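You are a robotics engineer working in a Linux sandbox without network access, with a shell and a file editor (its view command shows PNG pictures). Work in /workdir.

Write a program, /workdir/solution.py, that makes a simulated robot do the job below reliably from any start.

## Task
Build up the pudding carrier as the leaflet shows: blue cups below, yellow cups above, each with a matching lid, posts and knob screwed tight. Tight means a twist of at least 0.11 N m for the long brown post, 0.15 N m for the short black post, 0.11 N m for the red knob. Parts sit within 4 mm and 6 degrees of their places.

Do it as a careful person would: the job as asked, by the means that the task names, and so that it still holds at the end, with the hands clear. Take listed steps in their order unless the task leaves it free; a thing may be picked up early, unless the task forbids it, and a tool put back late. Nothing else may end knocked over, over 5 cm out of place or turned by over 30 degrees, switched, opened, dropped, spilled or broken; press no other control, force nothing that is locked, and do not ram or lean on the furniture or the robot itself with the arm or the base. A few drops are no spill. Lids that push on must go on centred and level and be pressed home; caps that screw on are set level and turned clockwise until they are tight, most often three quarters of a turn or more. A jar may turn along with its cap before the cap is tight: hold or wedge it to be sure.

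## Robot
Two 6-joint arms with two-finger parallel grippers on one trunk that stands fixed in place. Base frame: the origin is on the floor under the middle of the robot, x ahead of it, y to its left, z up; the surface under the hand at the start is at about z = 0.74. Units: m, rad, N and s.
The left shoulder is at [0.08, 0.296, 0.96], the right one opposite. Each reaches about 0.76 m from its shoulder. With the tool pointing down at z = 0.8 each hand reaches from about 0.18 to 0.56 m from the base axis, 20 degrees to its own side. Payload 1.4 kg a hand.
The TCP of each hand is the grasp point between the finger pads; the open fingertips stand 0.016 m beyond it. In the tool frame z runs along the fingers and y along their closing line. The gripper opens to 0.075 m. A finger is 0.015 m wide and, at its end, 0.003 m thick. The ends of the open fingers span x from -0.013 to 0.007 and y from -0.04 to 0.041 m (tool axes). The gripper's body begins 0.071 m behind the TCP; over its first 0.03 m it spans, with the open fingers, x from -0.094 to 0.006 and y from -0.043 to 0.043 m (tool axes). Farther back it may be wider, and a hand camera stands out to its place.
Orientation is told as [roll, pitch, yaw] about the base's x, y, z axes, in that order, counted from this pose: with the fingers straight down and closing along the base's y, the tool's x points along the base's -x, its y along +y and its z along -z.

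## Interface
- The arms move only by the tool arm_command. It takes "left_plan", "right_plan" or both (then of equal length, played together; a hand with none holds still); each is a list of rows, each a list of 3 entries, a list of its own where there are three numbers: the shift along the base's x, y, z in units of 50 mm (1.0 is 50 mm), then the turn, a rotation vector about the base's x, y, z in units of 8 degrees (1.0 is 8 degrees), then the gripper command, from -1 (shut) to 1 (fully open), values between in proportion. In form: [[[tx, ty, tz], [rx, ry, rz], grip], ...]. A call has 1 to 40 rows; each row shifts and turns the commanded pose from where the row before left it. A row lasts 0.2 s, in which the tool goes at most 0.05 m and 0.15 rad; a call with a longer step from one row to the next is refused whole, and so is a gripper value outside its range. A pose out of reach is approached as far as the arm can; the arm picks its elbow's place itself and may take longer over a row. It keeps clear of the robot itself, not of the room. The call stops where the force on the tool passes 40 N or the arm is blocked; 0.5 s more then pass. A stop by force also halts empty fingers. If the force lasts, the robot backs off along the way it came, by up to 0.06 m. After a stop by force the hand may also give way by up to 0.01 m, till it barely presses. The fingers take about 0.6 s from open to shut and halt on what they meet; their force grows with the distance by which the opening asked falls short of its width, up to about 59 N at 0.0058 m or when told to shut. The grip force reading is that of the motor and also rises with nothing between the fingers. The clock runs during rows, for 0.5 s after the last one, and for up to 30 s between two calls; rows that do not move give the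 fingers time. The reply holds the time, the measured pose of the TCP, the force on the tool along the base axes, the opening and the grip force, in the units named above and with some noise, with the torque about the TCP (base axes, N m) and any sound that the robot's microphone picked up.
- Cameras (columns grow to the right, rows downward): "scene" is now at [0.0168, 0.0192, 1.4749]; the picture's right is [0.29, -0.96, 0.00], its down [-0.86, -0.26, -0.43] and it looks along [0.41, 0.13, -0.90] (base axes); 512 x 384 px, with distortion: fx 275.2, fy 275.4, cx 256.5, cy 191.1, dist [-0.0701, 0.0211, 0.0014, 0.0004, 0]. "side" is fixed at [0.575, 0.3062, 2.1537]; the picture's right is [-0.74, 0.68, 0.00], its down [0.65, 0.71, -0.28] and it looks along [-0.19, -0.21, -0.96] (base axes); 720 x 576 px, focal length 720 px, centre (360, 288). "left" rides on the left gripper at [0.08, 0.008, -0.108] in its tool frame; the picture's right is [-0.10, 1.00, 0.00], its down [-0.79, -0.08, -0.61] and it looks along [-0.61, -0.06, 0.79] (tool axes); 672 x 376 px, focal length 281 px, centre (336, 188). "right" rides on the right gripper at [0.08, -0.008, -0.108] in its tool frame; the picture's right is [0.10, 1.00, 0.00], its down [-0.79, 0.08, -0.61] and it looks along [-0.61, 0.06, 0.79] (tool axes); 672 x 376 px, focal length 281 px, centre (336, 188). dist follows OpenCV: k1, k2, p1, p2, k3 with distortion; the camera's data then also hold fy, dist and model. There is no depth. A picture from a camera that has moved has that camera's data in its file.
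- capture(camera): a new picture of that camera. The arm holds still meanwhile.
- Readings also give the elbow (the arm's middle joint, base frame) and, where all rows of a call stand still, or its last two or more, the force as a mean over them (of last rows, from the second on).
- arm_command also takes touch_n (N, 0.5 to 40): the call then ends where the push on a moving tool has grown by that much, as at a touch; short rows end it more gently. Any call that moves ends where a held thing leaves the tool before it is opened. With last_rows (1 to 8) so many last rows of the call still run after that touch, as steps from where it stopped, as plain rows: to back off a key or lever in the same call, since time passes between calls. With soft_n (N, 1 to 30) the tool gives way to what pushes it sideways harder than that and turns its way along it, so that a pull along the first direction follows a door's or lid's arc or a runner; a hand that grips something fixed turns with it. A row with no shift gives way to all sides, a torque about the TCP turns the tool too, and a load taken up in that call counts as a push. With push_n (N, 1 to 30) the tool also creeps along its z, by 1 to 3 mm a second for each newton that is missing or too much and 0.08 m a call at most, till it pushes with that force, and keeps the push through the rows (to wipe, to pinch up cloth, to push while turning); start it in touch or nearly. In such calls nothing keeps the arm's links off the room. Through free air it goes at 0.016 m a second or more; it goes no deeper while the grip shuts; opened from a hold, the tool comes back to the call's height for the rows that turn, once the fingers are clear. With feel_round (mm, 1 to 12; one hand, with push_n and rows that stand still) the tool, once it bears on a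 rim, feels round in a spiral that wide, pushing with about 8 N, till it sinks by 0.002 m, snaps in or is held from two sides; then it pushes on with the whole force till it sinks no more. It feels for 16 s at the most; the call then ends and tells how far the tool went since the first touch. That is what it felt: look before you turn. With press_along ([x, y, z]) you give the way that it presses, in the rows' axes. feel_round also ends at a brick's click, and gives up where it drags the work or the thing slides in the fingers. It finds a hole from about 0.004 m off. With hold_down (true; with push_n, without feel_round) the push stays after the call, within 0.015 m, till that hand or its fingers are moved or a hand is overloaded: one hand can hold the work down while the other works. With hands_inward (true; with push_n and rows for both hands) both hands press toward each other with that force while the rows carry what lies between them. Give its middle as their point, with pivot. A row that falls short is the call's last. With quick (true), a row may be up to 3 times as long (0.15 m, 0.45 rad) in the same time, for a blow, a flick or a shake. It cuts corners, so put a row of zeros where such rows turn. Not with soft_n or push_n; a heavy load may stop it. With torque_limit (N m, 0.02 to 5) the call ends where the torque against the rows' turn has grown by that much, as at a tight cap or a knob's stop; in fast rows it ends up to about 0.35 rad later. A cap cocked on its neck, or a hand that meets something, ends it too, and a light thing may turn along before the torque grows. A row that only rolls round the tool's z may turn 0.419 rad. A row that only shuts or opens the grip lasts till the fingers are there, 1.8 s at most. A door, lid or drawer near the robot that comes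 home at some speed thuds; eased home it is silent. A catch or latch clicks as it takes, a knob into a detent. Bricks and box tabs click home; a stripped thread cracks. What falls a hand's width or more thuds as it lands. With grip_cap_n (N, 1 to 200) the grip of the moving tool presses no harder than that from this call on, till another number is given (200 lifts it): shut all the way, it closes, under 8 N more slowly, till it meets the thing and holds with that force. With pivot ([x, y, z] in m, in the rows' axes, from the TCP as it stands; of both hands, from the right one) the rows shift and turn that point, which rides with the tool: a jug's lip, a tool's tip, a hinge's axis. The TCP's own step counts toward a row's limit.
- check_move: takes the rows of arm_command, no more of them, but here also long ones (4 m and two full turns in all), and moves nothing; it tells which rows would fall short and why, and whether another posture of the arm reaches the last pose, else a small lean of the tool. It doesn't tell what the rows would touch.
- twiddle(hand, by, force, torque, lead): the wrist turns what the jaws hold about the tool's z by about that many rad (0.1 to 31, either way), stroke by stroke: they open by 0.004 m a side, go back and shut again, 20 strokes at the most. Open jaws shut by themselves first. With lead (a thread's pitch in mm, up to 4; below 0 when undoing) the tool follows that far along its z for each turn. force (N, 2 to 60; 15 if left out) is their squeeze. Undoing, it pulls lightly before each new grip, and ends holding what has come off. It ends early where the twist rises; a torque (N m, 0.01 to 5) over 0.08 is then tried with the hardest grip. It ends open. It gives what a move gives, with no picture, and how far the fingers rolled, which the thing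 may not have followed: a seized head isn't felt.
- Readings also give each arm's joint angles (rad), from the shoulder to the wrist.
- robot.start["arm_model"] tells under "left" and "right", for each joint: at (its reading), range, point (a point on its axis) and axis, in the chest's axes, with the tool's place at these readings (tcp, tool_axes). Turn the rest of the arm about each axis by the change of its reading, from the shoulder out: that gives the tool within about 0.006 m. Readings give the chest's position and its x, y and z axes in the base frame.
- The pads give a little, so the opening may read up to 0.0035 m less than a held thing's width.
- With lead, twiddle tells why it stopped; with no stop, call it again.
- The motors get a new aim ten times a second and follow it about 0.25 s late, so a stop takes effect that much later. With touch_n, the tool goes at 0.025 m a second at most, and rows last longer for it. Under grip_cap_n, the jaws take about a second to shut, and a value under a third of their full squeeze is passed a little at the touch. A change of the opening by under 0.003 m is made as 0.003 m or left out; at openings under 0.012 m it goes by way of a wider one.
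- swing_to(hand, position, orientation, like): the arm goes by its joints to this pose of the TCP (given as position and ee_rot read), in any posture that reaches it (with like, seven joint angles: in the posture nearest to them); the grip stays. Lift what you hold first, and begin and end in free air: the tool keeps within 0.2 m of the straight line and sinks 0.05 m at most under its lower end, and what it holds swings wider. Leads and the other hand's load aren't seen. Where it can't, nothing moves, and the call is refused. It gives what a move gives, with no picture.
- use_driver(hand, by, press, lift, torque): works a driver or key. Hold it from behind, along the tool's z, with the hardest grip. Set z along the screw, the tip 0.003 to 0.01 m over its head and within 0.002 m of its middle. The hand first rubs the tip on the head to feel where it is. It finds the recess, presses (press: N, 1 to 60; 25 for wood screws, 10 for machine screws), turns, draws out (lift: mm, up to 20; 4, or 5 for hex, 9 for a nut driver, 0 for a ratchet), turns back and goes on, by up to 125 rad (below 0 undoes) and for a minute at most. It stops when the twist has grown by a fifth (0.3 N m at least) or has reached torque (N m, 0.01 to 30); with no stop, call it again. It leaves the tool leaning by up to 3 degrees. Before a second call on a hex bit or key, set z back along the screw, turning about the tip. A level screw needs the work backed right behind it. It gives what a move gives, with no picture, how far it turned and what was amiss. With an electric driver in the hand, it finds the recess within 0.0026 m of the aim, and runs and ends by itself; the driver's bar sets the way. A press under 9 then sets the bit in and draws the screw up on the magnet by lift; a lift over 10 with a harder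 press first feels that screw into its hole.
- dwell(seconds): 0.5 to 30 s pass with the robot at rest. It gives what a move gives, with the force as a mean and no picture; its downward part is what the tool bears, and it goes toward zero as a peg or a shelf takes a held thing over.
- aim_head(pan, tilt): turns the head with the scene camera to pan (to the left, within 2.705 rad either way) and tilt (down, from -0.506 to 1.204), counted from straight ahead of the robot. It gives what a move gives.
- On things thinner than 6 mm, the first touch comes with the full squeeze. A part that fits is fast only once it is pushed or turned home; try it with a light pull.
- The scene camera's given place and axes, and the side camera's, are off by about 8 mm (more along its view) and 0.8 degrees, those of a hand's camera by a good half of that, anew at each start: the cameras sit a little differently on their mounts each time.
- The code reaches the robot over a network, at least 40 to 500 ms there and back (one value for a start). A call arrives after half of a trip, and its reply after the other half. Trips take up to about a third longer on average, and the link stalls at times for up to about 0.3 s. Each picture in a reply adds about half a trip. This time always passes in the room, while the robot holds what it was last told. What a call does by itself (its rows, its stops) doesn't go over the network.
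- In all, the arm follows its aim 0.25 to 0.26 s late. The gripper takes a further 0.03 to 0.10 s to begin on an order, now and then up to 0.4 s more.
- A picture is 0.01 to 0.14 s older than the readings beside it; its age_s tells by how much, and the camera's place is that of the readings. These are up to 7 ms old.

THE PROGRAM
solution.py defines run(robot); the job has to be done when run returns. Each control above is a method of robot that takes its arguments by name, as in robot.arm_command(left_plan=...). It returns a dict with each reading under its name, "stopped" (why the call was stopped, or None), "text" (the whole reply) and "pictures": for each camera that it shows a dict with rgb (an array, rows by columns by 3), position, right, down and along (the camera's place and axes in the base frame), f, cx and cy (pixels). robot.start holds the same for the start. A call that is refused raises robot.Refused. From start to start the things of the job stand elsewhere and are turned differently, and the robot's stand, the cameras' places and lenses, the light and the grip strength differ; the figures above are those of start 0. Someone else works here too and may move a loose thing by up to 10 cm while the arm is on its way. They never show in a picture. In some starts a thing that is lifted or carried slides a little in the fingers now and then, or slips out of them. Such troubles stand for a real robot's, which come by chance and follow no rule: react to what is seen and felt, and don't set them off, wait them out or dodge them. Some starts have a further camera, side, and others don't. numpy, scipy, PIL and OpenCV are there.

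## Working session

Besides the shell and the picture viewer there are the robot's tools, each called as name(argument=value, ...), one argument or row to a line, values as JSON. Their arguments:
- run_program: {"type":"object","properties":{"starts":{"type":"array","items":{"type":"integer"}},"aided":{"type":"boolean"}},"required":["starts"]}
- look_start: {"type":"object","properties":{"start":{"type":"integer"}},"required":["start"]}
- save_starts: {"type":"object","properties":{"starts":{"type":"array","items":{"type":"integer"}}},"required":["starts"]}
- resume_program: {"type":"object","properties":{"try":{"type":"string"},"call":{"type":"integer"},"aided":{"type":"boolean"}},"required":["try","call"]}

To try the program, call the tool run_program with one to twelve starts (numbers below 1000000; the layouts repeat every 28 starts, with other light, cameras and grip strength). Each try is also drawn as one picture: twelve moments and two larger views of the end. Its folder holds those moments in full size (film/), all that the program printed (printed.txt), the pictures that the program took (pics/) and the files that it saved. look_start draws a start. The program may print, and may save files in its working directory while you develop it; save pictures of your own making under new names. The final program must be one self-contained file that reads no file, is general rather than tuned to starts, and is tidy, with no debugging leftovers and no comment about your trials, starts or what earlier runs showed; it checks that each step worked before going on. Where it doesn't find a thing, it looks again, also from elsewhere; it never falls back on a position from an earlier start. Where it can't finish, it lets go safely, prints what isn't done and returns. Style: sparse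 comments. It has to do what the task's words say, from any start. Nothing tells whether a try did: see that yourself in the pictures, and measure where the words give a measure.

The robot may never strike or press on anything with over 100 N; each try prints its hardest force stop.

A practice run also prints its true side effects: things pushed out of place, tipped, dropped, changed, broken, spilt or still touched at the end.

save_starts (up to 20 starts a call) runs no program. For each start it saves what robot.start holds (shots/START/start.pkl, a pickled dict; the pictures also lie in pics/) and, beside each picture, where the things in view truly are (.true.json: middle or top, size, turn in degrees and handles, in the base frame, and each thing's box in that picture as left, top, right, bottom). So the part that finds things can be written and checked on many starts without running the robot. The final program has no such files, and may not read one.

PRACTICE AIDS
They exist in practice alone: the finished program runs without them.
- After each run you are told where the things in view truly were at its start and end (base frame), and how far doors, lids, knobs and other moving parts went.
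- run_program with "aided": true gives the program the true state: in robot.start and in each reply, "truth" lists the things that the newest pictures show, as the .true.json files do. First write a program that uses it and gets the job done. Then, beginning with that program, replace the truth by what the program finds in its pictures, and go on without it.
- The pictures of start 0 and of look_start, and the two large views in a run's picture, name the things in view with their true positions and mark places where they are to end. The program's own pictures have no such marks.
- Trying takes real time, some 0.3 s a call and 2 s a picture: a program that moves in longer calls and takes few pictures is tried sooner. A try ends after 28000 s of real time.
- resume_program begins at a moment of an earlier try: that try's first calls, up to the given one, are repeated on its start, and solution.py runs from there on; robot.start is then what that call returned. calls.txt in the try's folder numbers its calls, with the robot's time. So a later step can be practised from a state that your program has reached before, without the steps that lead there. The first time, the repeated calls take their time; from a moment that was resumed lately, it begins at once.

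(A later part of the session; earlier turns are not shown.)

```bash
cd /workdir; wc -l src/*.py; ls runs | tail -20
```

```text
    80 src/body.py
    29 src/dev.py
    26 src/devlog.py
    34 src/devview.py
    28 src/exp0.py
   201 src/geo.py
   130 src/geo_old.py
   116 src/handle.py
    72 src/job.py
   158 src/kin.py
   107 src/look.py
   118 src/move.py
    52 src/parts.py
   295 src/plan.py
    80 src/screw.py
   177 src/see.py
    94 src/see0.py
   446 src/world.py
  2243 total
003_start1
004_start0
005_start0
006_start0
006_start2
007_start0
008_start2
008_start5
009_start0
009_start2
010_start2
011_start2
012_start0
012_start2
013_start0
014_start0
014_start18
```

```bash
cd /workdir/src; cat kin.py geo.py parts.py body.py
```

```text
import itertools

import numpy as np
import cv2
from scipy.spatial.transform import Rotation

SIDE = {"left": 1.0, "right": -1.0}
UP = np.array([0.0, 0.0, 1.0])
TOOL_DOWN = np.diag([-1.0, 1.0, -1.0])
SHOULDER_Z, SHOULDER_OUT = 0.96, 0.02
UPPER_ARM, FOREARM, ELBOW_BEND, WRIST = 0.264, 0.2522, 0.2402, 0.074
TCP_OFFSET = np.array([0.044, 0.0, 0.1663])
Q_LOW = np.array([-2.5, -1.536, 0.2402, -1.536, -1.536, -2.059])
Q_HIGH = np.array([2.5, 2.059, 3.054, 1.536, 1.536, 2.059])


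def other_than(hand):
    return "left" if hand == "right" else "right"


def unit(v):
    v = np.asarray(v, float)
    return v / np.maximum(np.linalg.norm(v, axis=-1, keepdims=True), 1e-12)


def rot(axis, angle):
    angle = np.asarray(angle, float)
    c, s = np.cos(angle), np.sin(angle)
    i, j = (axis + 1) % 3, (axis + 2) % 3
    R = np.zeros(angle.shape + (3, 3))
    R[..., axis, axis] = 1
    R[..., i, i], R[..., j, j], R[..., j, i], R[..., i, j] = c, c, s, -s
    return R


def exp_rot(w):
    return cv2.Rodrigues(np.asarray(w, float))[0]


def log_rot(R):
    return Rotation.from_matrix(R).as_rotvec()


def pose(R=None, p=(0, 0, 0)):
    R = np.eye(3) if R is None else np.asarray(R)
    T = np.zeros(R.shape[:-2] + (4, 4))
    T[..., :3, :3], T[..., :3, 3], T[..., 3, 3] = R, p, 1
    return T


def inv(T):
    R = np.swapaxes(T[..., :3, :3], -1, -2)
    return pose(R, -np.einsum("...ij,...j->...i", R, T[..., :3, 3]))


def apply(T, X):
    return np.asarray(X) @ np.swapaxes(T[..., :3, :3], -1, -2) + (T[..., None, :3, 3] if T.ndim > 2 else T[:3, 3])


def shifted(T, d):
    T = T.copy()
    T[..., :3, 3] += d
    return T


def nudged(T, d):
    """T moved by the shift d[:3] and the turn d[3:], both in its own axes."""
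    return T @ pose(exp_rot(d[3:]), d[:3])


def between(A, B):
    D = inv(A) @ B
    return np.r_[D[:3, 3], log_rot(D[:3, :3])]


def adjoint(T):
    R = T[:3, :3]
    return np.block([[R, np.cross(T[:3, 3], R.T).T], [np.zeros((3, 3)), R]])


def rigid(columns, p):
    U, _, V = np.linalg.svd(np.transpose(columns))
    return pose(U @ V, p)


def chain(hand, q):
    """Joint points, joint axes and tool pose for joint angles q (..., 6)."""
    q = np.asarray(q, float)
    Z = rot(2, q[..., 0])
    out, across = Z[..., 0], Z[..., 1]

    def link(angle):
        return np.sin(angle)[..., None] * out + np.cos(angle)[..., None] * UP

    pitch = q[..., 1] + q[..., 2] + q[..., 3]
    root = np.array([0.06, 0.3 * SIDE[hand], SHOULDER_Z]) + 0 * out
    shoulder = root + SHOULDER_OUT * out
    elbow = shoulder + UPPER_ARM * link(q[..., 1])
    wrist = elbow + FOREARM * link(q[..., 1] + q[..., 2] - ELBOW_BEND)
    cross = wrist + WRIST * link(pitch)
    A = Z @ rot(1, pitch - np.pi)
    B = A @ rot(0, q[..., 4])
    R = B @ rot(2, q[..., 5]) @ TOOL_DOWN
    points = np.stack([root, shoulder, elbow, wrist, cross, cross], -2)
    axes = np.stack([Z[..., 2], across, across, across, A[..., 0], B[..., 2]], -2)
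    return points, axes, pose(R, cross + R @ TCP_OFFSET)


def fk(hand, q):
    return chain(hand, q)[2]


def jacobian(hand, q):
    points, axes, T = chain(hand, q)
    return np.swapaxes(np.concatenate([np.cross(axes, T[..., None, :3, 3] - points), axes], -1), -1, -2)


def ik(hand, T, error=0):
    """Joint readings for tool poses T and the least room (rad) to a joint limit; below 0 is out of reach."""
    R = T[..., :3, :3]
    cross = T[..., :3, 3] - R @ TCP_OFFSET - np.array([0.06, 0.3 * SIDE[hand], SHOULDER_Z])
    q1 = np.arctan2(cross[..., 1], cross[..., 0])
    M = rot(2, -q1) @ R @ TOOL_DOWN
    q5 = -np.arcsin(np.clip(M[..., 1, 2], -1, 1))
    pitch = np.arctan2(M[..., 0, 2], M[..., 2, 2]) + np.pi
    q6 = np.arctan2(M[..., 1, 0], M[..., 1, 1])
    r = np.hypot(cross[..., 0], cross[..., 1]) - SHOULDER_OUT - WRIST * np.sin(pitch)
    z = cross[..., 2] - WRIST * np.cos(pitch)
    c = (r * r + z * z - UPPER_ARM ** 2 - FOREARM ** 2) / (2 * UPPER_ARM * FOREARM)
    bend = np.arccos(np.clip(c, -1, 1))
    q2 = np.arctan2(r, z) - np.arctan2(FOREARM * np.sin(bend), UPPER_ARM + FOREARM * np.cos(bend))
    q = np.stack([q1, q2, bend + ELBOW_BEND, pitch - q2 - bend - ELBOW_BEND, q5, q6], -1) - error
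    room = np.minimum(q - Q_LOW, Q_HIGH - q).min(-1) - np.maximum(c - 1, 0)
    return q, room


def read_pose(reply, hand):
    R = Rotation.from_euler("xyz", reply[hand + "_ee_rot"]).as_matrix() @ TOOL_DOWN
    return pose(R, reply[hand + "_position"])


def line(A, B, count):
    turn = log_rot(B[:3, :3] @ A[:3, :3].T)
    return np.array([pose(exp_rot(turn * t) @ A[:3, :3], A[:3, 3] + (B - A)[:3, 3] * t) for t in np.linspace(0, 1, count)])


def swung(T, point, angles):
    """T turned about the upright through a point."""
    return pose(None, point) @ pose(rot(2, angles)) @ shifted(T, -np.asarray(point))


def backed(T, distance):
    return T @ pose(None, (0, 0, -distance))


def tool_pose(p, yaw=0.0, tilt=0.0):
    """Fingers level; tilt above 0 points them toward the heading yaw, with the camera underneath."""
    return pose(rot(2, yaw) @ rot(1, -np.asarray(tilt, float)) @ TOOL_DOWN, p)
from kin import *
from scipy.spatial import ConvexHull
from scipy.spatial.distance import cdist

NOTHING, BLUE, YELLOW, WHITE, PUDDING, BROWN, BLACK, RED, STEEL, DARK = range(10)


class Shape:
    """Turned solids, each a centre and a profile of (r, z, paint) in mm that runs from below outward and up."""

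    CELL, RIM = 0.0005, 0.06

    def __init__(self, *solids):
        rows, self.corners, self.solids = [], [], solids
        for (x, y), profile in solids:
            first = len(rows)
            for a, b in zip(profile, profile[1:]):
                rows.append([x, y, a[0], a[1], b[0], b[1], a[2]])
            self.corners += [(max(i - 1, first), i, 0) for i in range(first, len(rows)) if rows[i][2] > 0]
            if rows[-1][4] > 0:
                self.corners.append((len(rows) - 1, len(rows) - 1, 1))
        rows = np.array(rows, float)
        self.centre, self.a, self.b = rows[:, :2] / 1000, rows[:, 2:4] / 1000, rows[:, 4:6] / 1000
        self.paint = rows[:, 6].astype(int)
        self.normal = unit((self.b - self.a)[:, ::-1] * [1, -1])
        self.height = self.a[:, 1].max()
        self.radius = self.a[:, 0].max()
        self.middle = np.array([0, 0, self.height / 2])
        self.reach = np.hypot(self.radius, self.height / 2)
        self.fields = None

    def lowest(self, tilt):
        """Height of the lowest point over the origin when the axis leans by tilt."""
        return (self.a[:, 1] * np.cos(tilt) - self.a[:, 0] * abs(np.sin(tilt))).min()

    def distance(self, X):
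        """Signed distance of points given in the shape's own frame."""
        if self.fields is None:
            self.fields = []
            for centre, profile in self.solids:
                outline = (np.array(profile)[:, :2] / 1000 + [0, self.RIM]) / self.CELL
                solid = np.zeros((outline.max(0) + self.RIM / self.CELL).astype(int)[::-1], np.uint8)
                cv2.fillPoly(solid, [np.round(outline).astype(np.int32)], 1)
                outer, inner = (cv2.distanceTransform(m, cv2.DIST_L2, cv2.DIST_MASK_PRECISE) for m in (1 - solid, solid))
                self.fields.append((np.array(centre) / 1000, (outer - inner) * self.CELL))
        least = np.inf
        for (x, y), field in self.fields:
            r, z = np.hypot(X[..., 0] - x, X[..., 1] - y) / self.CELL, (X[..., 2] + self.RIM) / self.CELL
            i, j = np.clip(z + 0.5, 0, field.shape[0] - 1).astype(int), np.minimum(r + 0.5, field.shape[1] - 1).astype(int)
            least = np.minimum(least, field[i, j] + np.maximum(np.hypot(z - i, r - j) - 1, 0) * self.CELL * 0.7)
        return least

    def skin(self, step):
        """Points all over the surface."""
        out = []
        for centre, a, b in zip(self.centre, self.a, self.b):
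            for r, z in np.linspace(a, b, int(np.linalg.norm(b - a) / step) + 1, endpoint=False):
                t = np.linspace(0, 2 * np.pi, int(2 * np.pi * r / step) + 1, endpoint=False)
                out.append(np.c_[centre[0] + r * np.cos(t), centre[1] + r * np.sin(t), z + 0 * t])
        out = np.concatenate(out)
        return out[np.unique(np.round(out / (0.6 * step)), axis=0, return_index=True)[1]]

    def cast(self, eye, rays):
        """Depth and paint of the first hit of each ray, in the shape's own frame."""
        ox, oy = (eye[:2] - self.centre).T
        dx, dy, dz = rays[:, :1], rays[:, 1:2], rays[:, 2:]
        nr, nz = self.normal.T
        k0 = nr * self.a[:, 0] + nz * (self.a[:, 1] - eye[2])
        k1 = -nz * dz
        A = nr ** 2 * (dx * dx + dy * dy) - k1 * k1
        B = nr ** 2 * (ox * dx + oy * dy) - k0 * k1
        C = nr ** 2 * (ox * ox + oy * oy) - k0 * k0
        with np.errstate(all="ignore"):
            t = np.where(nr == 0, -k0 / k1, (-B - np.sign(nr) * np.sqrt(B * B - A * C)) / A)
            r, z = np.sqrt((ox + t * dx) ** 2 + (oy + t * dy) ** 2) - self.a[:, 0], eye[2] + t * dz - self.a[:, 1]
            run = self.b - self.a
            along = (r * run[:, 0] + z * run[:, 1]) / (run ** 2).sum(1)
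            t = np.where((t > 0) & (along >= 0) & (along <= 1) & (np.abs(r * nr + z * nz) < 1e-5), t, np.inf)
        first = t.argmin(1)
        depth = t[np.arange(len(t)), first]
        return depth, np.where(np.isfinite(depth), self.paint[first], NOTHING)

    def contours(self, eye, step):
        """Rows of point, tangent and place in the profile, on the outline and the borders between paints."""
        e = eye[:2] - self.centre
        rho, toward = np.linalg.norm(e, axis=1) + 1e-9, np.arctan2(e[:, 1], e[:, 0])
        nr, nz = self.normal.T
        lean = nz * (eye[2] - self.a[:, 1]) - nr * self.a[:, 0]
        out = []
        for i, j, end in self.corners:
            r, z = (self.b if end else self.a)[j]
            n = int(min(max(2 * np.pi * r / step, 12), 150))
            t = np.arange(n) * 2 * np.pi / n
            near, far = (nr[k] * rho[k] * np.cos(t) + lean[k] > 0 for k in (i, j))
            t = t[near | far if i == j or self.paint[i] != self.paint[j] else near != far] + toward[j]
            c, s, zero = np.cos(t), np.sin(t), 0 * t
            out.append([self.centre[j, 0] + r * c, self.centre[j, 1] + r * s, z + zero, -s, c, zero, j + 0.999 * end + zero])
        for j in np.flatnonzero(np.abs(lean) < np.abs(nr) * rho):
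            run = self.b[j] - self.a[j]
            n = int(np.hypot(*run) / step + 0.7)
            along = (np.arange(n) + 0.5) / max(n, 1)
            (r, z), (dr, dz) = (self.a[j] + along[:, None] * run).T, unit(run)
            for side in (-1, 1):
                t = toward[j] + side * np.arccos(-lean[j] / (nr[j] * rho[j])) + 0 * r
                c, s = np.cos(t), np.sin(t)
                out.append([self.centre[j, 0] + r * c, self.centre[j, 1] + r * s, z, dr * c, dr * s, dz + 0 * r, j + along])
        return np.concatenate(out, 1).T


class Block:
    """The convex hull of some points."""

    def __init__(self, points):
        self.points = np.array(points, float)
        self.planes = np.unique(ConvexHull(self.points).equations.round(5), axis=0).astype(np.float32)

    def cast(self, eye, rays):
        slope = rays.astype(np.float32) @ self.planes[:, :3].T
        with np.errstate(all="ignore"):
            t = -(self.planes[:, :3] @ eye + self.planes[:, 3]).astype(np.float32) / slope
        enter, leave = np.where(slope < 0, t, 0).max(-1), np.where(slope >= 0, t, np.inf).min(-1)
        return np.where((enter < leave) & (enter > 0), enter, np.inf)


def box(*spans):
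    return np.array(list(itertools.product(*spans)), float)


def rod(a, b, radius):
    """Corners of an eight-sided rod from a to b."""
    across = np.linalg.svd([np.subtract(b, a)])[2][1:]
    t = np.arange(8) * np.pi / 4
    ring = 1.05 * radius * np.c_[np.cos(t), np.sin(t)] @ across
    return np.r_[ring + a, ring + b]


def box_distance(X, low, high):
    d = np.maximum(low - X, X - high)
    return np.linalg.norm(np.maximum(d, 0), axis=-1) + np.minimum(d.max(-1), 0)


class Lens:
    def __init__(self, picture):
        self.f = np.array([picture["f"], picture.get("fy", picture["f"])])
        self.c = np.array([picture["cx"], picture["cy"]]) - 0.5
        self.dist = np.array(picture.get("dist", np.zeros(5)), float)
        self.size = np.array(picture["rgb"].shape[1::-1])
        self.grid = self.rays(np.stack(np.meshgrid(*map(np.arange, self.size)), -1)).astype(np.float32)

    def warp(self, p):
        k1, k2, p1, p2, k3 = self.dist
        x, y = p[..., 0], p[..., 1]
        r2 = np.minimum(x * x + y * y, 3)
        s = 1 + r2 * (k1 + r2 * (k2 + r2 * k3))
        return np.stack([x * s + 2 * p1 * x * y + p2 * (r2 + 2 * x * x), y * s + p1 * (r2 + 2 * y * y) + 2 * p2 * x * y], -1)

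    def pixels(self, X):
        p = X[..., :2] / np.maximum(X[..., 2:], 1e-3)
        return (self.warp(p) if self.dist.any() else p) * self.f + self.c

    def rays(self, uv):
        p = seen = (np.asarray(uv, float) - self.c) / self.f
        for _ in range(6 if self.dist.any() else 0):
            p = p + seen - self.warp(p)
        return np.concatenate([p, np.ones_like(p[..., :1])], -1)

    def inside(self, uv, margin=3):
        return ((uv >= margin) & (uv <= self.size - 1 - margin)).all(-1)

    def window(self, X, margin=1):
        """The rows and columns of the picture that hold the camera points X."""
        uv = self.pixels(X)
        low, high = (np.clip(c, 0, self.size).astype(int) for c in (uv.min(0) - margin, uv.max(0) + margin + 1))
        return slice(low[1], high[1]), slice(low[0], high[0])


def given_camera(picture):
    return rigid([picture["right"], picture["down"], picture["along"]], picture["position"])


def cast_all(items, rays):
    """Depth, paint and owner along camera rays; items are (shape, pose in the camera's frame)."""
    depth, paint, owner = np.full(len(rays), np.inf), np.zeros(len(rays), int), np.full(len(rays), -1)
    directions = unit(rays)
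    for k, (shape, T) in enumerate(items):
        middle = T[:3, :3] @ shape.middle + T[:3, 3]
        ahead = directions @ middle
        near = np.flatnonzero((middle @ middle - ahead ** 2 < shape.reach ** 2) & (ahead > -shape.reach))
        if len(near):
            d, p = shape.cast(-T[:3, :3].T @ T[:3, 3], rays[near] @ T[:3, :3])
            nearer = d < depth[near]
            near = near[nearer]
            depth[near], paint[near], owner[near] = d[nearer], p[nearer], k
    return depth, paint, owner


def sample(image, uv, how=cv2.INTER_LINEAR):
    uv = np.asarray(uv, np.float32)
    flat = uv.reshape(-1, uv.shape[-2], 2) if uv.ndim > 2 else uv[None]
    out = cv2.remap(image, flat[..., 0], flat[..., 1], how, borderMode=cv2.BORDER_REPLICATE)
    return out.reshape(uv.shape[:-1] + image.shape[2:])
from geo import *

TABLE, BOARD = 0.74, 0.754
RING_CENTRES = [53.9 * np.array([np.cos(a), np.sin(a)]) for a in np.radians([180, 60, -60])]


def turned(*runs):
    """A solid about the shape's axis, from runs of a paint followed by profile points."""
    return (0, 0), [(r, z, run[0]) for run in runs for r, z in run[1:]]


def rings(paint, z, height):
    return [(c, [(30.35, z, paint), (30.35, z + height, paint), (27.8, z + height, paint), (26, z, paint)]) for c in RING_CENTRES]


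def cup(paint):
    return Shape(turned([paint, (0, 0), (22, 0), (24.7, 6), (27, 14), (27.4, 41), (26.7, 42), (24.7, 42), (24, 41)],
                        [PUDDING, (23.8, 33), (0, 33)]))


def lid(paint):
    return Shape(turned([paint, (0, 0), (18, 0), (22, 6), (27.4, 6), (27.4, 8.2), (5.7, 13), (5.7, 15.3), (7.9, 16.3), (7.9, 24.5), (6.4, 26), (0, 26)]))


BASE = Shape(turned([NOTHING, (0, 0), (80, 0)], [BLUE, (80, 10.4), (88.5, 10.4), (88.5, 13)], [WHITE, (86.8, 13)],
                    [STEEL, (3, 13), (3, 23), (1.5, 25), (0, 25)]), *rings(BLUE, 13, 6.5))
TIER = Shape(turned([YELLOW, (0, 0), (88, 0), (88, 3)], [WHITE, (87.6, 3), (13, 3), (13, 20)], [NOTHING, (3.5, 20), (3.5, 5), (0, 5)]),
             *rings(YELLOW, 3, 6))
LONG_POST = Shape(turned([BROWN, (0, 0), (14, 0), (14, 5), (9, 11.7), (9, 46), (12.4, 50), (12.4, 72)], [STEEL, (3, 72), (3, 102), (1.5, 104), (0, 104)]))
SHORT_POST = Shape(turned([BLACK, (0, 0), (14, 0), (14, 5), (9, 12), (9, 38), (11, 42), (11, 64)], [STEEL, (3, 64), (3, 74), (1.5, 76), (0, 76)]))
KNOB = Shape(turned([RED, (0, 0), (12, 0), (12, 8), (17.6, 11.5), (17.7, 23), (16.3, 25.6), (0, 25.6)]))


class Kind:
    """leans: how its axis may lean (degrees) on a flat top; perches: how else it may be found, as across an edge;
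    grips: (height, width) in mm where it may be held; force: how hard; folds: its symmetry, 0 if it is round."""

    def __init__(self, name, shape, paint, count, leans, perches, grips, force, folds=0):
        self.name, self.shape, self.paint, self.count, self.force, self.folds = name, shape, paint, count, force, folds
        self.leans, self.rests, self.grips = np.radians(leans), np.radians(leans + perches), np.array(grips) / 1000


KINDS = {kind.name: kind for kind in [
    Kind("base", BASE, WHITE, 1, [0], [], [], 0, 3),
    Kind("tier", TIER, WHITE, 1, [0], [], [(15, 26)], 35, 3),
    Kind("long post", LONG_POST, BROWN, 1, [0, 91], [78, 104], [(61, 25)], 25),
    Kind("short post", SHORT_POST, BLACK, 1, [0, 93], [80, 108], [(53, 22)], 25),
    Kind("knob", KNOB, RED, 1, [0, 63], [180], [(17, 35.5)], 20),
    Kind("blue cup", cup(BLUE), BLUE, 3, [0, 88], [27, 180], [(29, 55)], 20),
    Kind("yellow cup", cup(YELLOW), YELLOW, 3, [0, 88], [27, 180], [(29, 55)], 20),
    Kind("blue lid", lid(BLUE), BLUE, 3, [0], [36, 145], [(21, 16)], 15),
    Kind("yellow lid", lid(YELLOW), YELLOW, 3, [0], [36, 145], [(21, 16)], 15)]}
from parts import *

# A finger in the tool frame (mm): z, the pad's back edge in x, the finger's thickness.
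FINGER = np.array([(16, -4, 2.4), (10, -9.9, 3.4), (2, -17.7, 4.6), (-6, -23.6, 5.8), (-10, -26.5, 6.4), (-18, -32.4, 9.3),
                   (-26, -38.3, 12.6), (-34, -44.2, 15.8), (-44, -60, 21), (-56, -98, 29)])
FINGER_FRONT, TOE = 7.0, 0.02
LINK_RADII = 0.05, 0.04, 0.042


def camera_mount(hand):
    s = SIDE[hand]
    return rigid([(-0.0975 * s, 0.9952, 0), (-0.7871, -0.0772 * s, -0.612), (-0.609, -0.0596 * s, 0.7909)],
                 (0.0798, 0.0077 * s, -0.1082 if s > 0 else -0.1071))


def finger_corners(rows, side):
    return np.array([(x, side * (TOE * (16 - z) + y), z) for z, back, thick in rows
                     for x, y in ((back, 0), (back, 0.7 * thick), (FINGER_FRONT, 0), (FINGER_FRONT, thick))]) / 1000


FINGER_BLOCKS = [(side, Block(finger_corners(FINGER[rows], side)))
                 for side in (-1, 1) for rows in ([0, 2, 4], [4, 7], [7, 8], [8, 9])]
HAND_BLOCKS = [Block(points / 1000) for points in (
    box((-100, 9), (-50, 50), (-88, -68)), box((-8, 9), (-50, 50), (-68, -53)), rod((-44, 0, -88), (-44, 0, -215), 31),
    box((-15, 75), (-10, 10), (-128, -116)), box((71, 101), (-22, 22), (-137, -106)))]


def hand_blocks(T, width):
    fingers = [(block, T @ pose(None, (0, side * width / 2, 0))) for side, block in FINGER_BLOCKS]
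    return fingers + [(block, T) for block in HAND_BLOCKS]


def finger_outline(width):
    """Points, tangents and inward directions along those edges of the fingers that their own camera sees."""
    z, back, thick = FINGER[:8].T
    lines = [(np.c_[back, 0 * z, z][:7], (1, 0, 0)), (np.c_[FINGER_FRONT + 0 * z, thick, z], (0, -1, 0)),
             (np.array([(5.5, 0.3, 16.1), (-2.5, 0, 16.1)]), (0, 0, -1))]
    out = []
    for side, (line, inward) in itertools.product((-1, 1), lines):
        line = (line / 1000 + np.outer(width / 2 + TOE * (0.016 - line[:, 2] / 1000), (0, 1, 0))) * (1, side, 1)
        for a, b in zip(line, line[1:]):
            out += [[a + (b - a) * t, unit(b - a), np.multiply(inward, (1, side, 1))] for t in (0.2, 0.4, 0.6, 0.8)]
    return np.swapaxes(out, 0, 1)


def hand_balls():
    """Rows of centre, radius and the finger that the ball moves with (0 for none), which fill the hand."""
    balls = []
    for z in (14.5, 9, 3, -4, -12, -21, -31, -42, -56):
        back, thick = (np.interp(-z, -FINGER[:, 0], FINGER[:, k]) for k in (1, 2))
        r = thick / 2 + 0.3
        for x in np.linspace(back + r, FINGER_FRONT - r, int((FINGER_FRONT - back) / max(7, 1.8 * r)) + 2):
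            balls += [(x, side * (TOE * (16 - z) + thick / 2), z, r, side) for side in (-1, 1)]
    balls += [(x, y, -69, 22, 0) for x in (-81, -57, -33, -10) for y in (-33, 0, 33)]
    balls += [(-44, 0, z, 34, 0) for z in (-105, -140, -175, -205)] + [(-84, 0, -97, 20, 0)]
    balls += [(x, 0, -122, 12, 0) for x in (5, 25, 45, 62)] + [(86, y, -121, 21, 0) for y in (-8, 8)]
    return np.array(balls) / (1000, 1000, 1000, 1000, 1)


HAND_BALLS = hand_balls()
LINK_STEPS = np.linspace(0, 1, 6)[:, None]


def link_ends(hand, q):
    points, axes, _ = chain(hand, q)
    return [points[..., k, :] for k in (1, 2, 3)] + [points[..., 4, :] + 0.03 * unit(points[..., 4, :] - points[..., 3, :])]


def link_balls(hand, q):
    ends = [p[..., None, :] for p in link_ends(hand, q)]
    centres = np.concatenate([a + (b - a) * LINK_STEPS for a, b in zip(ends, ends[1:])], -2)
    return centres, np.repeat(LINK_RADII, len(LINK_STEPS))


def gravity_torques(hand, q):
    points, axes, T = chain(hand, q)
    centres = np.r_[(points[1:4] + points[2:5]) / 2, [points[4] + 0.06 * T[:3, 2]]]
    weights = np.outer([1.4, 1.0, 0.5, 0.9], -9.81 * UP)
    carried = np.array([1, 2, 3, 5]) >= np.arange(6)[:, None]
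    return (np.einsum("jkc,jc->jk", np.cross(centres - points[:, None], weights), axes) * carried).sum(1)
```

```bash
cd /workdir/src; cat see.py move.py
```

```text
from body import *


def soft(x):
    return 1 / (1 + np.exp(-np.clip(x, -30, 30)))


def paint_planes(rgb):
    """How well each pixel matches each paint, from 0 to 1."""
    log = np.log(cv2.GaussianBlur(rgb, (0, 0), 0.5) + 8)
    a, b, light = log[..., 0] - log[..., 1], log[..., 1] - log[..., 2], log.max(2)
    blue = soft(-(a + b + 0.1) / 0.07)
    grey, lit = soft((0.4 - a - b) / 0.07) * (1 - blue), soft((light - 4.15) / 0.1)
    yellowish, reddish = soft((0.3 + 0.25 * b - a) / 0.04), soft((0.42 * a - b) / 0.04)
    return {BLUE: blue, YELLOW: soft((b - 0.72) / 0.07) * yellowish, RED: soft((a - 0.55) / 0.06) * reddish,
            BROWN: soft((a - 0.55) / 0.04) * (1 - reddish) * (1 - yellowish),
            WHITE: soft((0.45 - a - b) / 0.05) * (1 - blue) * soft((light - 4.5) / 0.1),
            PUDDING: soft((0.75 - a - b) / 0.07) * (1 - blue) * lit,
            BLACK: grey * (1 - lit), STEEL: grey * lit, DARK: (5.6 - light) * 0.8}


class Edges:
    """Points X on a model's edges, with their pixels, normals, weights and the paints on either side."""

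    def __init__(self, X, uv, normal, depth, weight, paints, tag=None):
        self.X, self.uv, self.normal, self.depth, self.weight, self.paints, self.tag = X, uv, normal, depth, weight, paints, tag


class Fit:
    """A pose in the camera's frame with the information H and the pull g that the edges give about it."""

    def __init__(self, T, H, g, edges, miss):
        self.T, self.H, self.g, self.edges, self.miss = T, H, g, edges, miss
        hits = np.minimum(2 * edges.match, 1) * np.exp(-0.5 * (miss / 0.9) ** 2)
        self.count = edges.weight.sum()
        self.share = hits @ edges.weight / self.count


class View:
    def __init__(self, picture, lens):
        self.lens, self.rgb = lens, picture["rgb"].astype(np.float32)
        self.planes = paint_planes(self.rgb)
        self.cover = np.full(self.rgb.shape[:2], 9, np.float32)

    def add_cover(self, blocks, grow):
        """Notes the depth of the robot's own parts, given as (block, pose in the camera's frame), grown by some pixels."""
        depth = np.full(self.cover[::2, ::2].shape, 9, np.float32)
        for block, T in blocks:
            X = apply(T, block.points)
            if X[:, 2].max() > 0.02:
                window = tuple(slice(s.start // 2, (s.stop + 1) // 2) for s in self.lens.window(X))
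                rays = self.lens.grid[::2, ::2][window]
                if rays.size:
                    depth[window] = np.minimum(depth[window], block.cast(inv(T)[:3, 3], rays @ T[:3, :3].astype(np.float32)))
        depth = depth.repeat(2, 0).repeat(2, 1)[:self.cover.shape[0], :self.cover.shape[1]]
        self.cover = np.minimum(self.cover, cv2.erode(depth, cv2.getStructuringElement(cv2.MORPH_ELLIPSE, (2 * grow + 1,) * 2)))

    def free(self, uv, depth):
        return (sample(self.cover, uv, cv2.INTER_NEAREST) > depth) & self.lens.inside(uv, 1)

    def project(self, T, X, tangents):
        C = apply(T, X)
        uv = self.lens.pixels(C)
        run = self.lens.pixels(C + 1e-4 * tangents @ T[:3, :3].T) - uv
        weight = np.minimum(1, np.linalg.norm(run, axis=1) * C[:, 2] / (1e-4 * self.lens.f[0]))
        return uv, unit(run)[:, ::-1] * [1, -1], C[:, 2], weight

    def edges(self, shape, T, others=()):
        step = 3 * max(apply(T, shape.middle)[2], 0.08) / self.lens.f[0]
        rows = shape.contours(inv(T)[:3, 3], step)
        seen = self.project(T, rows[:, :3], rows[:, 3:6])
        keep = (seen[2] > 0.03) & self.lens.inside(seen[0]) & self.free(seen[0], seen[2])
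        rows, (uv, normal, depth, weight) = rows[keep], (a[keep] for a in seen)
        rays = self.lens.rays(np.r_[uv - 0.6 * normal, uv + 0.6 * normal])
        hit, paints, owner = (a.reshape(2, -1) for a in cast_all([(shape, T), *others], rays))
        plain = paints[0] == paints[1]
        keep = (hit.min(0) > depth - 0.004) & ((owner == 0) & (hit < depth + 0.008)).any(0)
        keep &= ~plain | (paints[0] != NOTHING) & (hit.max(0) > hit.min(0) + 0.005)
        weight = weight * np.where(plain | np.isin(paints, (NOTHING, STEEL, WHITE)).all(0), 0.4, 1)
        return Edges(rows[keep, :3], uv[keep], normal[keep], depth[keep], weight[keep], paints[:, keep], rows[keep, 6])

    def finger_edges(self, width, T):
        X, tangents, inward = finger_outline(width)
        uv, normal, depth, weight = self.project(T, X, tangents)
        normal *= -np.sign(((self.lens.pixels(apply(T, X + 1e-4 * inward)) - uv) * normal).sum(1))[:, None]
        return Edges(X, uv, normal, 0 * depth, weight, np.outer([DARK, NOTHING], np.ones(len(X), int)))

    def search(self, edges, span):
        """Finds for each point the edge in the picture that has the right paints, within span pixels."""
        steps = np.arange(-span - 3, span + 3.1, 0.5)
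        points = edges.uv[:, None] + steps[:, None] * edges.normal[:, None]
        level, plain = np.zeros(points.shape[:2], np.float32), edges.paints[0] == edges.paints[1]
        for paint in set(np.unique(edges.paints)) - {NOTHING} | {DARK}:
            sign = (edges.paints[0] == paint).astype(np.float32) - (edges.paints[1] == paint) + 2.5 * (plain & (paint == DARK))
            if sign.any():
                level[sign != 0] += sign[sign != 0, None] * sample(self.planes[paint], points[sign != 0])
        fall = cv2.filter2D(level, -1, np.array([[1, 1, 1, 0, -1, -1, -1]], np.float32) / 3) * self.free(points, edges.depth[:, None])
        fall[plain] = np.abs(fall[plain])
        best = ((fall + 0.05) * np.exp(-0.5 * (steps / (span + 0.5)) ** 2) * (np.abs(steps) <= span)).argmax(1)
        offset, fine = steps[best], np.arange(-2.5, 2.6, 0.5)
        for _ in range(2):
            strip = sample(self.rgb, edges.uv[:, None] + (offset[:, None] + fine)[..., None] * edges.normal[:, None])
            contrast = strip[:, 8] - strip[:, 2]
            slope = np.maximum(np.einsum("nsc,nc->ns", strip[:, 2:] - strip[:, :-2], unit(contrast)), 0)
            slope = slope ** 2 * np.exp(-0.5 * (fine[1:-1] / 1.3) ** 2)
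            offset = offset + slope @ fine[1:-1] / (slope.sum(1) + 1e-6)
        edges.found = edges.uv + offset[:, None] * edges.normal
        edges.match = np.clip((fall[np.arange(len(best)), best] - 0.1) / 0.3, 0, 1)
        edges.trust = np.maximum(edges.match, 0.3 * (span <= 2)) * np.clip(np.linalg.norm(contrast, axis=1) / 20, 0, 1)

    def misses(self, edges, T):
        C = apply(T, edges.X)
        g = edges.normal * self.lens.f / C[:, 2:]
        g = np.c_[g, -(g * C[:, :2]).sum(1) / C[:, 2]] @ T[:3, :3]
        return ((edges.found - self.lens.pixels(C)) * edges.normal).sum(1), np.c_[g, np.cross(edges.X, g)]

    def fit(self, outline, prior, spread, spans, T=None):
        """The likeliest pose of a model whose edges outline(T) gives, from a prior pose with covariance spread."""
        T = prior if T is None else T
        for span in spans:
            edges = outline(T)
            if edges.weight.sum() < 6:
                return None
            self.search(edges, span)
            for last in (False, False, True):
                miss, J = self.misses(edges, T)
                w = edges.trust * edges.weight / ((1 + (miss / (0.3 * span + 0.2)) ** 2) * (0.5 + span / 6)) ** 2
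                H, g = J.T @ (w[:, None] * J), J.T @ (w * miss)
                if not last:
                    T = nudged(prior, spread @ np.linalg.solve(np.eye(6) + H @ spread, g + H @ between(prior, T)))
        return Fit(T, H, g, edges, miss)

    def render(self, shape, T, others=(), margin=0, stride=1):
        """The window round a thing, the paints that show of it there, and where nothing else is expected."""
        corners = apply(T, box((-shape.radius, shape.radius), (-shape.radius, shape.radius), (0, shape.height)))
        window = tuple(slice(s.start, s.stop, stride) for s in self.lens.window(corners, margin))
        rays = self.lens.grid[window]
        depth, paint, owner = (a.reshape(rays.shape[:2]) for a in cast_all([(shape, T), *others], rays.reshape(-1, 3)))
        own = (owner == 0) & (depth < self.cover[window])
        return window, paint * own, (owner < 0) & (self.cover[window] > 8)

    def likeness(self, kind, T, others):
        """The share of a thing's pixels that have its paints, less the same paint spilling round it."""
        pixels = self.lens.f[0] * kind.shape.radius / max(apply(T, kind.shape.middle)[2], 0.05)
        window, paint, empty = self.render(kind.shape, T, others, 8, int(pixels / 14) + 1)
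        if (paint > 0).sum() < 12:
            return 0.0
        paints = [p for p in np.unique(paint) if p not in (NOTHING, STEEL)] or [kind.paint]
        weights = np.array([min((paint == p).sum(), 30) + 1 for p in paints])
        shares = [self.planes[p][window][paint == p].sum() / max((paint == p).sum(), 1) for p in paints]
        match = np.exp(np.log(np.add(shares, 0.01)) @ weights / weights.sum())
        near, far = (cv2.dilate((paint > 0).astype(np.uint8), np.ones((k, k))) > 0 for k in (3, 9))
        band = far & ~near & empty
        spill, paper = (self.planes[p][window][band].sum() / (band.sum() + 10) for p in (kind.paint, WHITE))
        return match - 0.7 * spill - 3 * max(paper - 0.55, 0)

    def slide(self, shape, T, span, planes=None):
        """Shifts a thing in the picture by up to span pixels to where its paints fit best; gives pose and score."""
        middle = apply(T, shape.middle)
        stride = int(self.lens.f[0] * shape.reach / max(middle[2], 0.05) / 18) + 1
        uv = self.lens.pixels(apply(T, box((-shape.radius, shape.radius), (-shape.radius, shape.radius), (0, shape.height))))
        low, high = np.maximum(uv.min(0) - 2 * stride, -span), np.minimum(uv.max(0) + 2 * stride, self.lens.size + span)
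        if (high < low + 3 * stride).any():
            return T, 0.0
        n = int(np.ceil(span / stride))
        grid = np.stack(np.meshgrid(*(np.arange(a - n * stride, b + n * stride, stride) for a, b in zip(low, high))), -1)
        inner = grid[n:-n, n:-n]
        paint = cast_all([(shape, T)], self.lens.rays(inner.reshape(-1, 2)))[1].reshape(inner.shape[:2])
        free, score, total = self.free(grid, middle[2]), np.zeros((2 * n + 1,) * 2), 1e-9
        for p in set(np.unique(paint)) - {NOTHING, STEEL}:
            weight = 0.3 if p in (WHITE, PUDDING) else 1
            seen = (sample((planes or self.planes)[p], grid) - 0.4) * free
            score += weight * cv2.matchTemplate(seen, cv2.GaussianBlur((paint == p).astype(np.float32), (0, 0), 0.8), cv2.TM_CCORR)
            total += weight * (paint == p).sum()
        y, x = np.unravel_index(score.argmax(), score.shape)
        target = self.lens.rays(self.lens.pixels(middle) + stride * np.array([x - n, y - n]))
        return pose(exp_rot(np.cross(unit(middle), unit(target)))) @ T, score.max() * (stride * middle[2] / self.lens.f[0]) ** 2
from world import *

MAX_OPENING = 0.075
DEADBAND = np.array([3.6, 13.4, 6.9, 5.7, 5.4, 5.3]) / 1000
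BRISK, GENTLE, SLOW = (0.04, 0.125), (0.014, 0.06), (0.005, 0.03)


class Setback(Exception):
    """A step went wrong; the job looks again and goes on from what it sees."""


class Drive:
    """Moves one arm. aim is where its motors pull to; friction holds each joint within DEADBAND of that."""

    def __init__(self, robot, world, hand):
        self.robot, self.world, self.hand, self.arm = robot, world, hand, world.arms[hand]
        self.aim, self.doubt, self.grip = ik(hand, read_pose(robot.start, hand))[0], np.full(6, 0.006 ** 2), 1.0
        self.note(robot.start)

    def note(self, reply):
        self.reply, q = reply, ik(self.hand, read_pose(reply, self.hand))[0]
        self.world.move_arm(self.hand, q, self.aim - q, reply[self.hand + "_grip_width"])

    def send(self, aims, rests=0, may_stop=False, **options):
        """Plays a list of aims as rows; gives why it stopped, if it did."""
        before, first = self.arm.q, self.aim
        aims = np.array([self.aim, *aims] + [[self.aim, *aims][-1]] * rests)
        T = fk(self.hand, aims)
        shifts, turns = np.diff(T[:, :3, 3], axis=0), log_rot(T[1:, :3, :3] @ T[:-1, :3, :3].swapaxes(1, 2))
        rows = []
        for shift, turn in zip(shifts.round(7), turns.round(7)):
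            parts = int(max(np.linalg.norm(shift) / 0.049, np.linalg.norm(turn) / 0.147)) + 1
            rows += [[(shift / 0.05 / parts).tolist(), (turn / DEGREE / 8 / parts).tolist(), self.grip]] * parts
        for start in range(0, len(rows), 40):
            reply = self.robot.arm_command(**{self.hand + "_plan": rows[start:start + 40]}, **options)
            stopped = reply["stopped"] or next((key for key in reply if "out of reach" in key), None)
            if stopped:
                break
        q = ik(self.hand, read_pose(reply, self.hand))[0]
        if stopped or options.keys() & {"push_n", "soft_n"}:
            self.aim, self.doubt = q, np.full(6, 0.02 ** 2)
        else:
            self.aim = aims[-1].copy()
            self.doubt += 0.0007 ** 2 + (0.004 * np.abs(self.aim - first).max()) ** 2
            way = np.sign(self.aim - aims[max(len(aims) - rests - 4, 0)])
            gain = (np.abs(q - before) > 0.004) * (way == np.sign(q - before)) * self.doubt / (self.doubt + 0.0035 ** 2)
            self.aim = np.clip(self.aim + gain * (q + way * DEADBAND - self.aim), q - DEADBAND - 0.02, q + DEADBAND + 0.02)
            self.doubt *= 1 - gain
        self.note(reply)
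        if stopped and not may_stop:
            raise Setback(f"the {self.hand} arm stopped: {stopped}")
        return stopped

    def aims(self, path, speed):
        """Aims that take the joints along a path with an easy start and end, ahead of it by their friction."""
        T = fk(self.hand, path)
        steps = np.maximum(np.linalg.norm(np.diff(T[:, :3, 3], axis=0), axis=1) / speed[0],
                           np.linalg.norm(log_rot(T[1:, :3, :3] @ T[:-1, :3, :3].swapaxes(1, 2)), axis=1) / speed[1])
        done = np.r_[0, np.cumsum(steps + 1e-9)]
        count = int(done[-1] + 1.5) + (done[-1] > 3)
        pace = np.minimum(1, np.minimum(np.arange(1, count + 1) / 2, np.arange(count, 0, -1) / 2.5))
        at = np.r_[0, np.cumsum(pace)] / pace.sum() * done[-1]
        qs = np.stack([np.interp(at, done, path[:, j]) for j in range(6)], 1)
        lead, out = np.clip(self.aim - self.arm.q, -DEADBAND, DEADBAND), []
        for a, b in zip(qs, qs[1:]):
            lead = np.clip(lead + (b - a) / 0.002 * DEADBAND, -DEADBAND, DEADBAND)
            out.append(b + lead)
        return out

    def follow(self, *paths, speed=BRISK, **options):
        aims = [aim for path in paths for aim in self.aims(path, speed)]
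        return self.send(aims, **options)

    def straight(self, T):
        q, room = self.arm.joints(line(self.arm.tool, T, 12))
        if room[1:].min() < min(room[0], 0.005):
            raise Setback(f"the {self.hand} arm can't reach that far")
        return q

    def go(self, T, speed=GENTLE, **options):
        return self.follow(self.straight(T), speed=speed, **options)

    def home_in(self, T, point=(0, 0, 0), within=(0.0015, 0.0015, 0.0015), tries=4):
        """Nudges the arm till a point of the tool is where it would be with the tool at T; gives what is left."""
        last, left = np.zeros(6), None
        for attempt in range(tries + 1):
            here = apply(self.arm.tool, point)
            left, turn = apply(T, point) - here, log_rot(T[:3, :3] @ self.arm.tool[:3, :3].T)
            crooked = np.linalg.norm(turn) > 0.025
            if attempt == tries or np.linalg.norm(left / within) < 1 and not crooked:
                break
            if crooked:
                step = self.arm.joints(T)[0] - self.arm.q
            else:
                J = np.cross(self.arm.axes, here - self.arm.points).T[:, :3] / np.array(within)[:, None]
                step = np.r_[np.linalg.solve(J.T @ J + np.eye(3) * 2000, J.T @ (left / within)), 0, 0, 0]
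                step[:3] *= np.linalg.norm(J * step[:3], axis=0) > 0.4
            way, before = np.sign(step), self.arm.q
            aim = np.where(way == 0, self.aim, before + step + way * DEADBAND * 0.9)
            stuck = (way == last) & (way != 0)
            aim = np.where(stuck, way * np.maximum(way * aim, way * self.aim + np.maximum(np.abs(step), 0.002) * 0.8), aim)
            self.send([aim])
            self.robot.note("nudge", step=step, got=self.arm.q - before, lead=aim - self.arm.q, stuck=stuck, left=left, q=before)  #dev
            last = way * (way * (self.arm.q - before) < 0.4 * np.abs(step))
        return left

    @property
    def opening(self):
        return (self.grip + 1) / 2 * MAX_OPENING

    def open(self, width):
        self.grip = float(np.clip(2 * width / MAX_OPENING - 1, -1, 1))
        self.send([], 1)

    def close(self, force):
        self.grip = -1.0
        self.send([], 2, grip_cap_n=force)
        return self.arm.width
```

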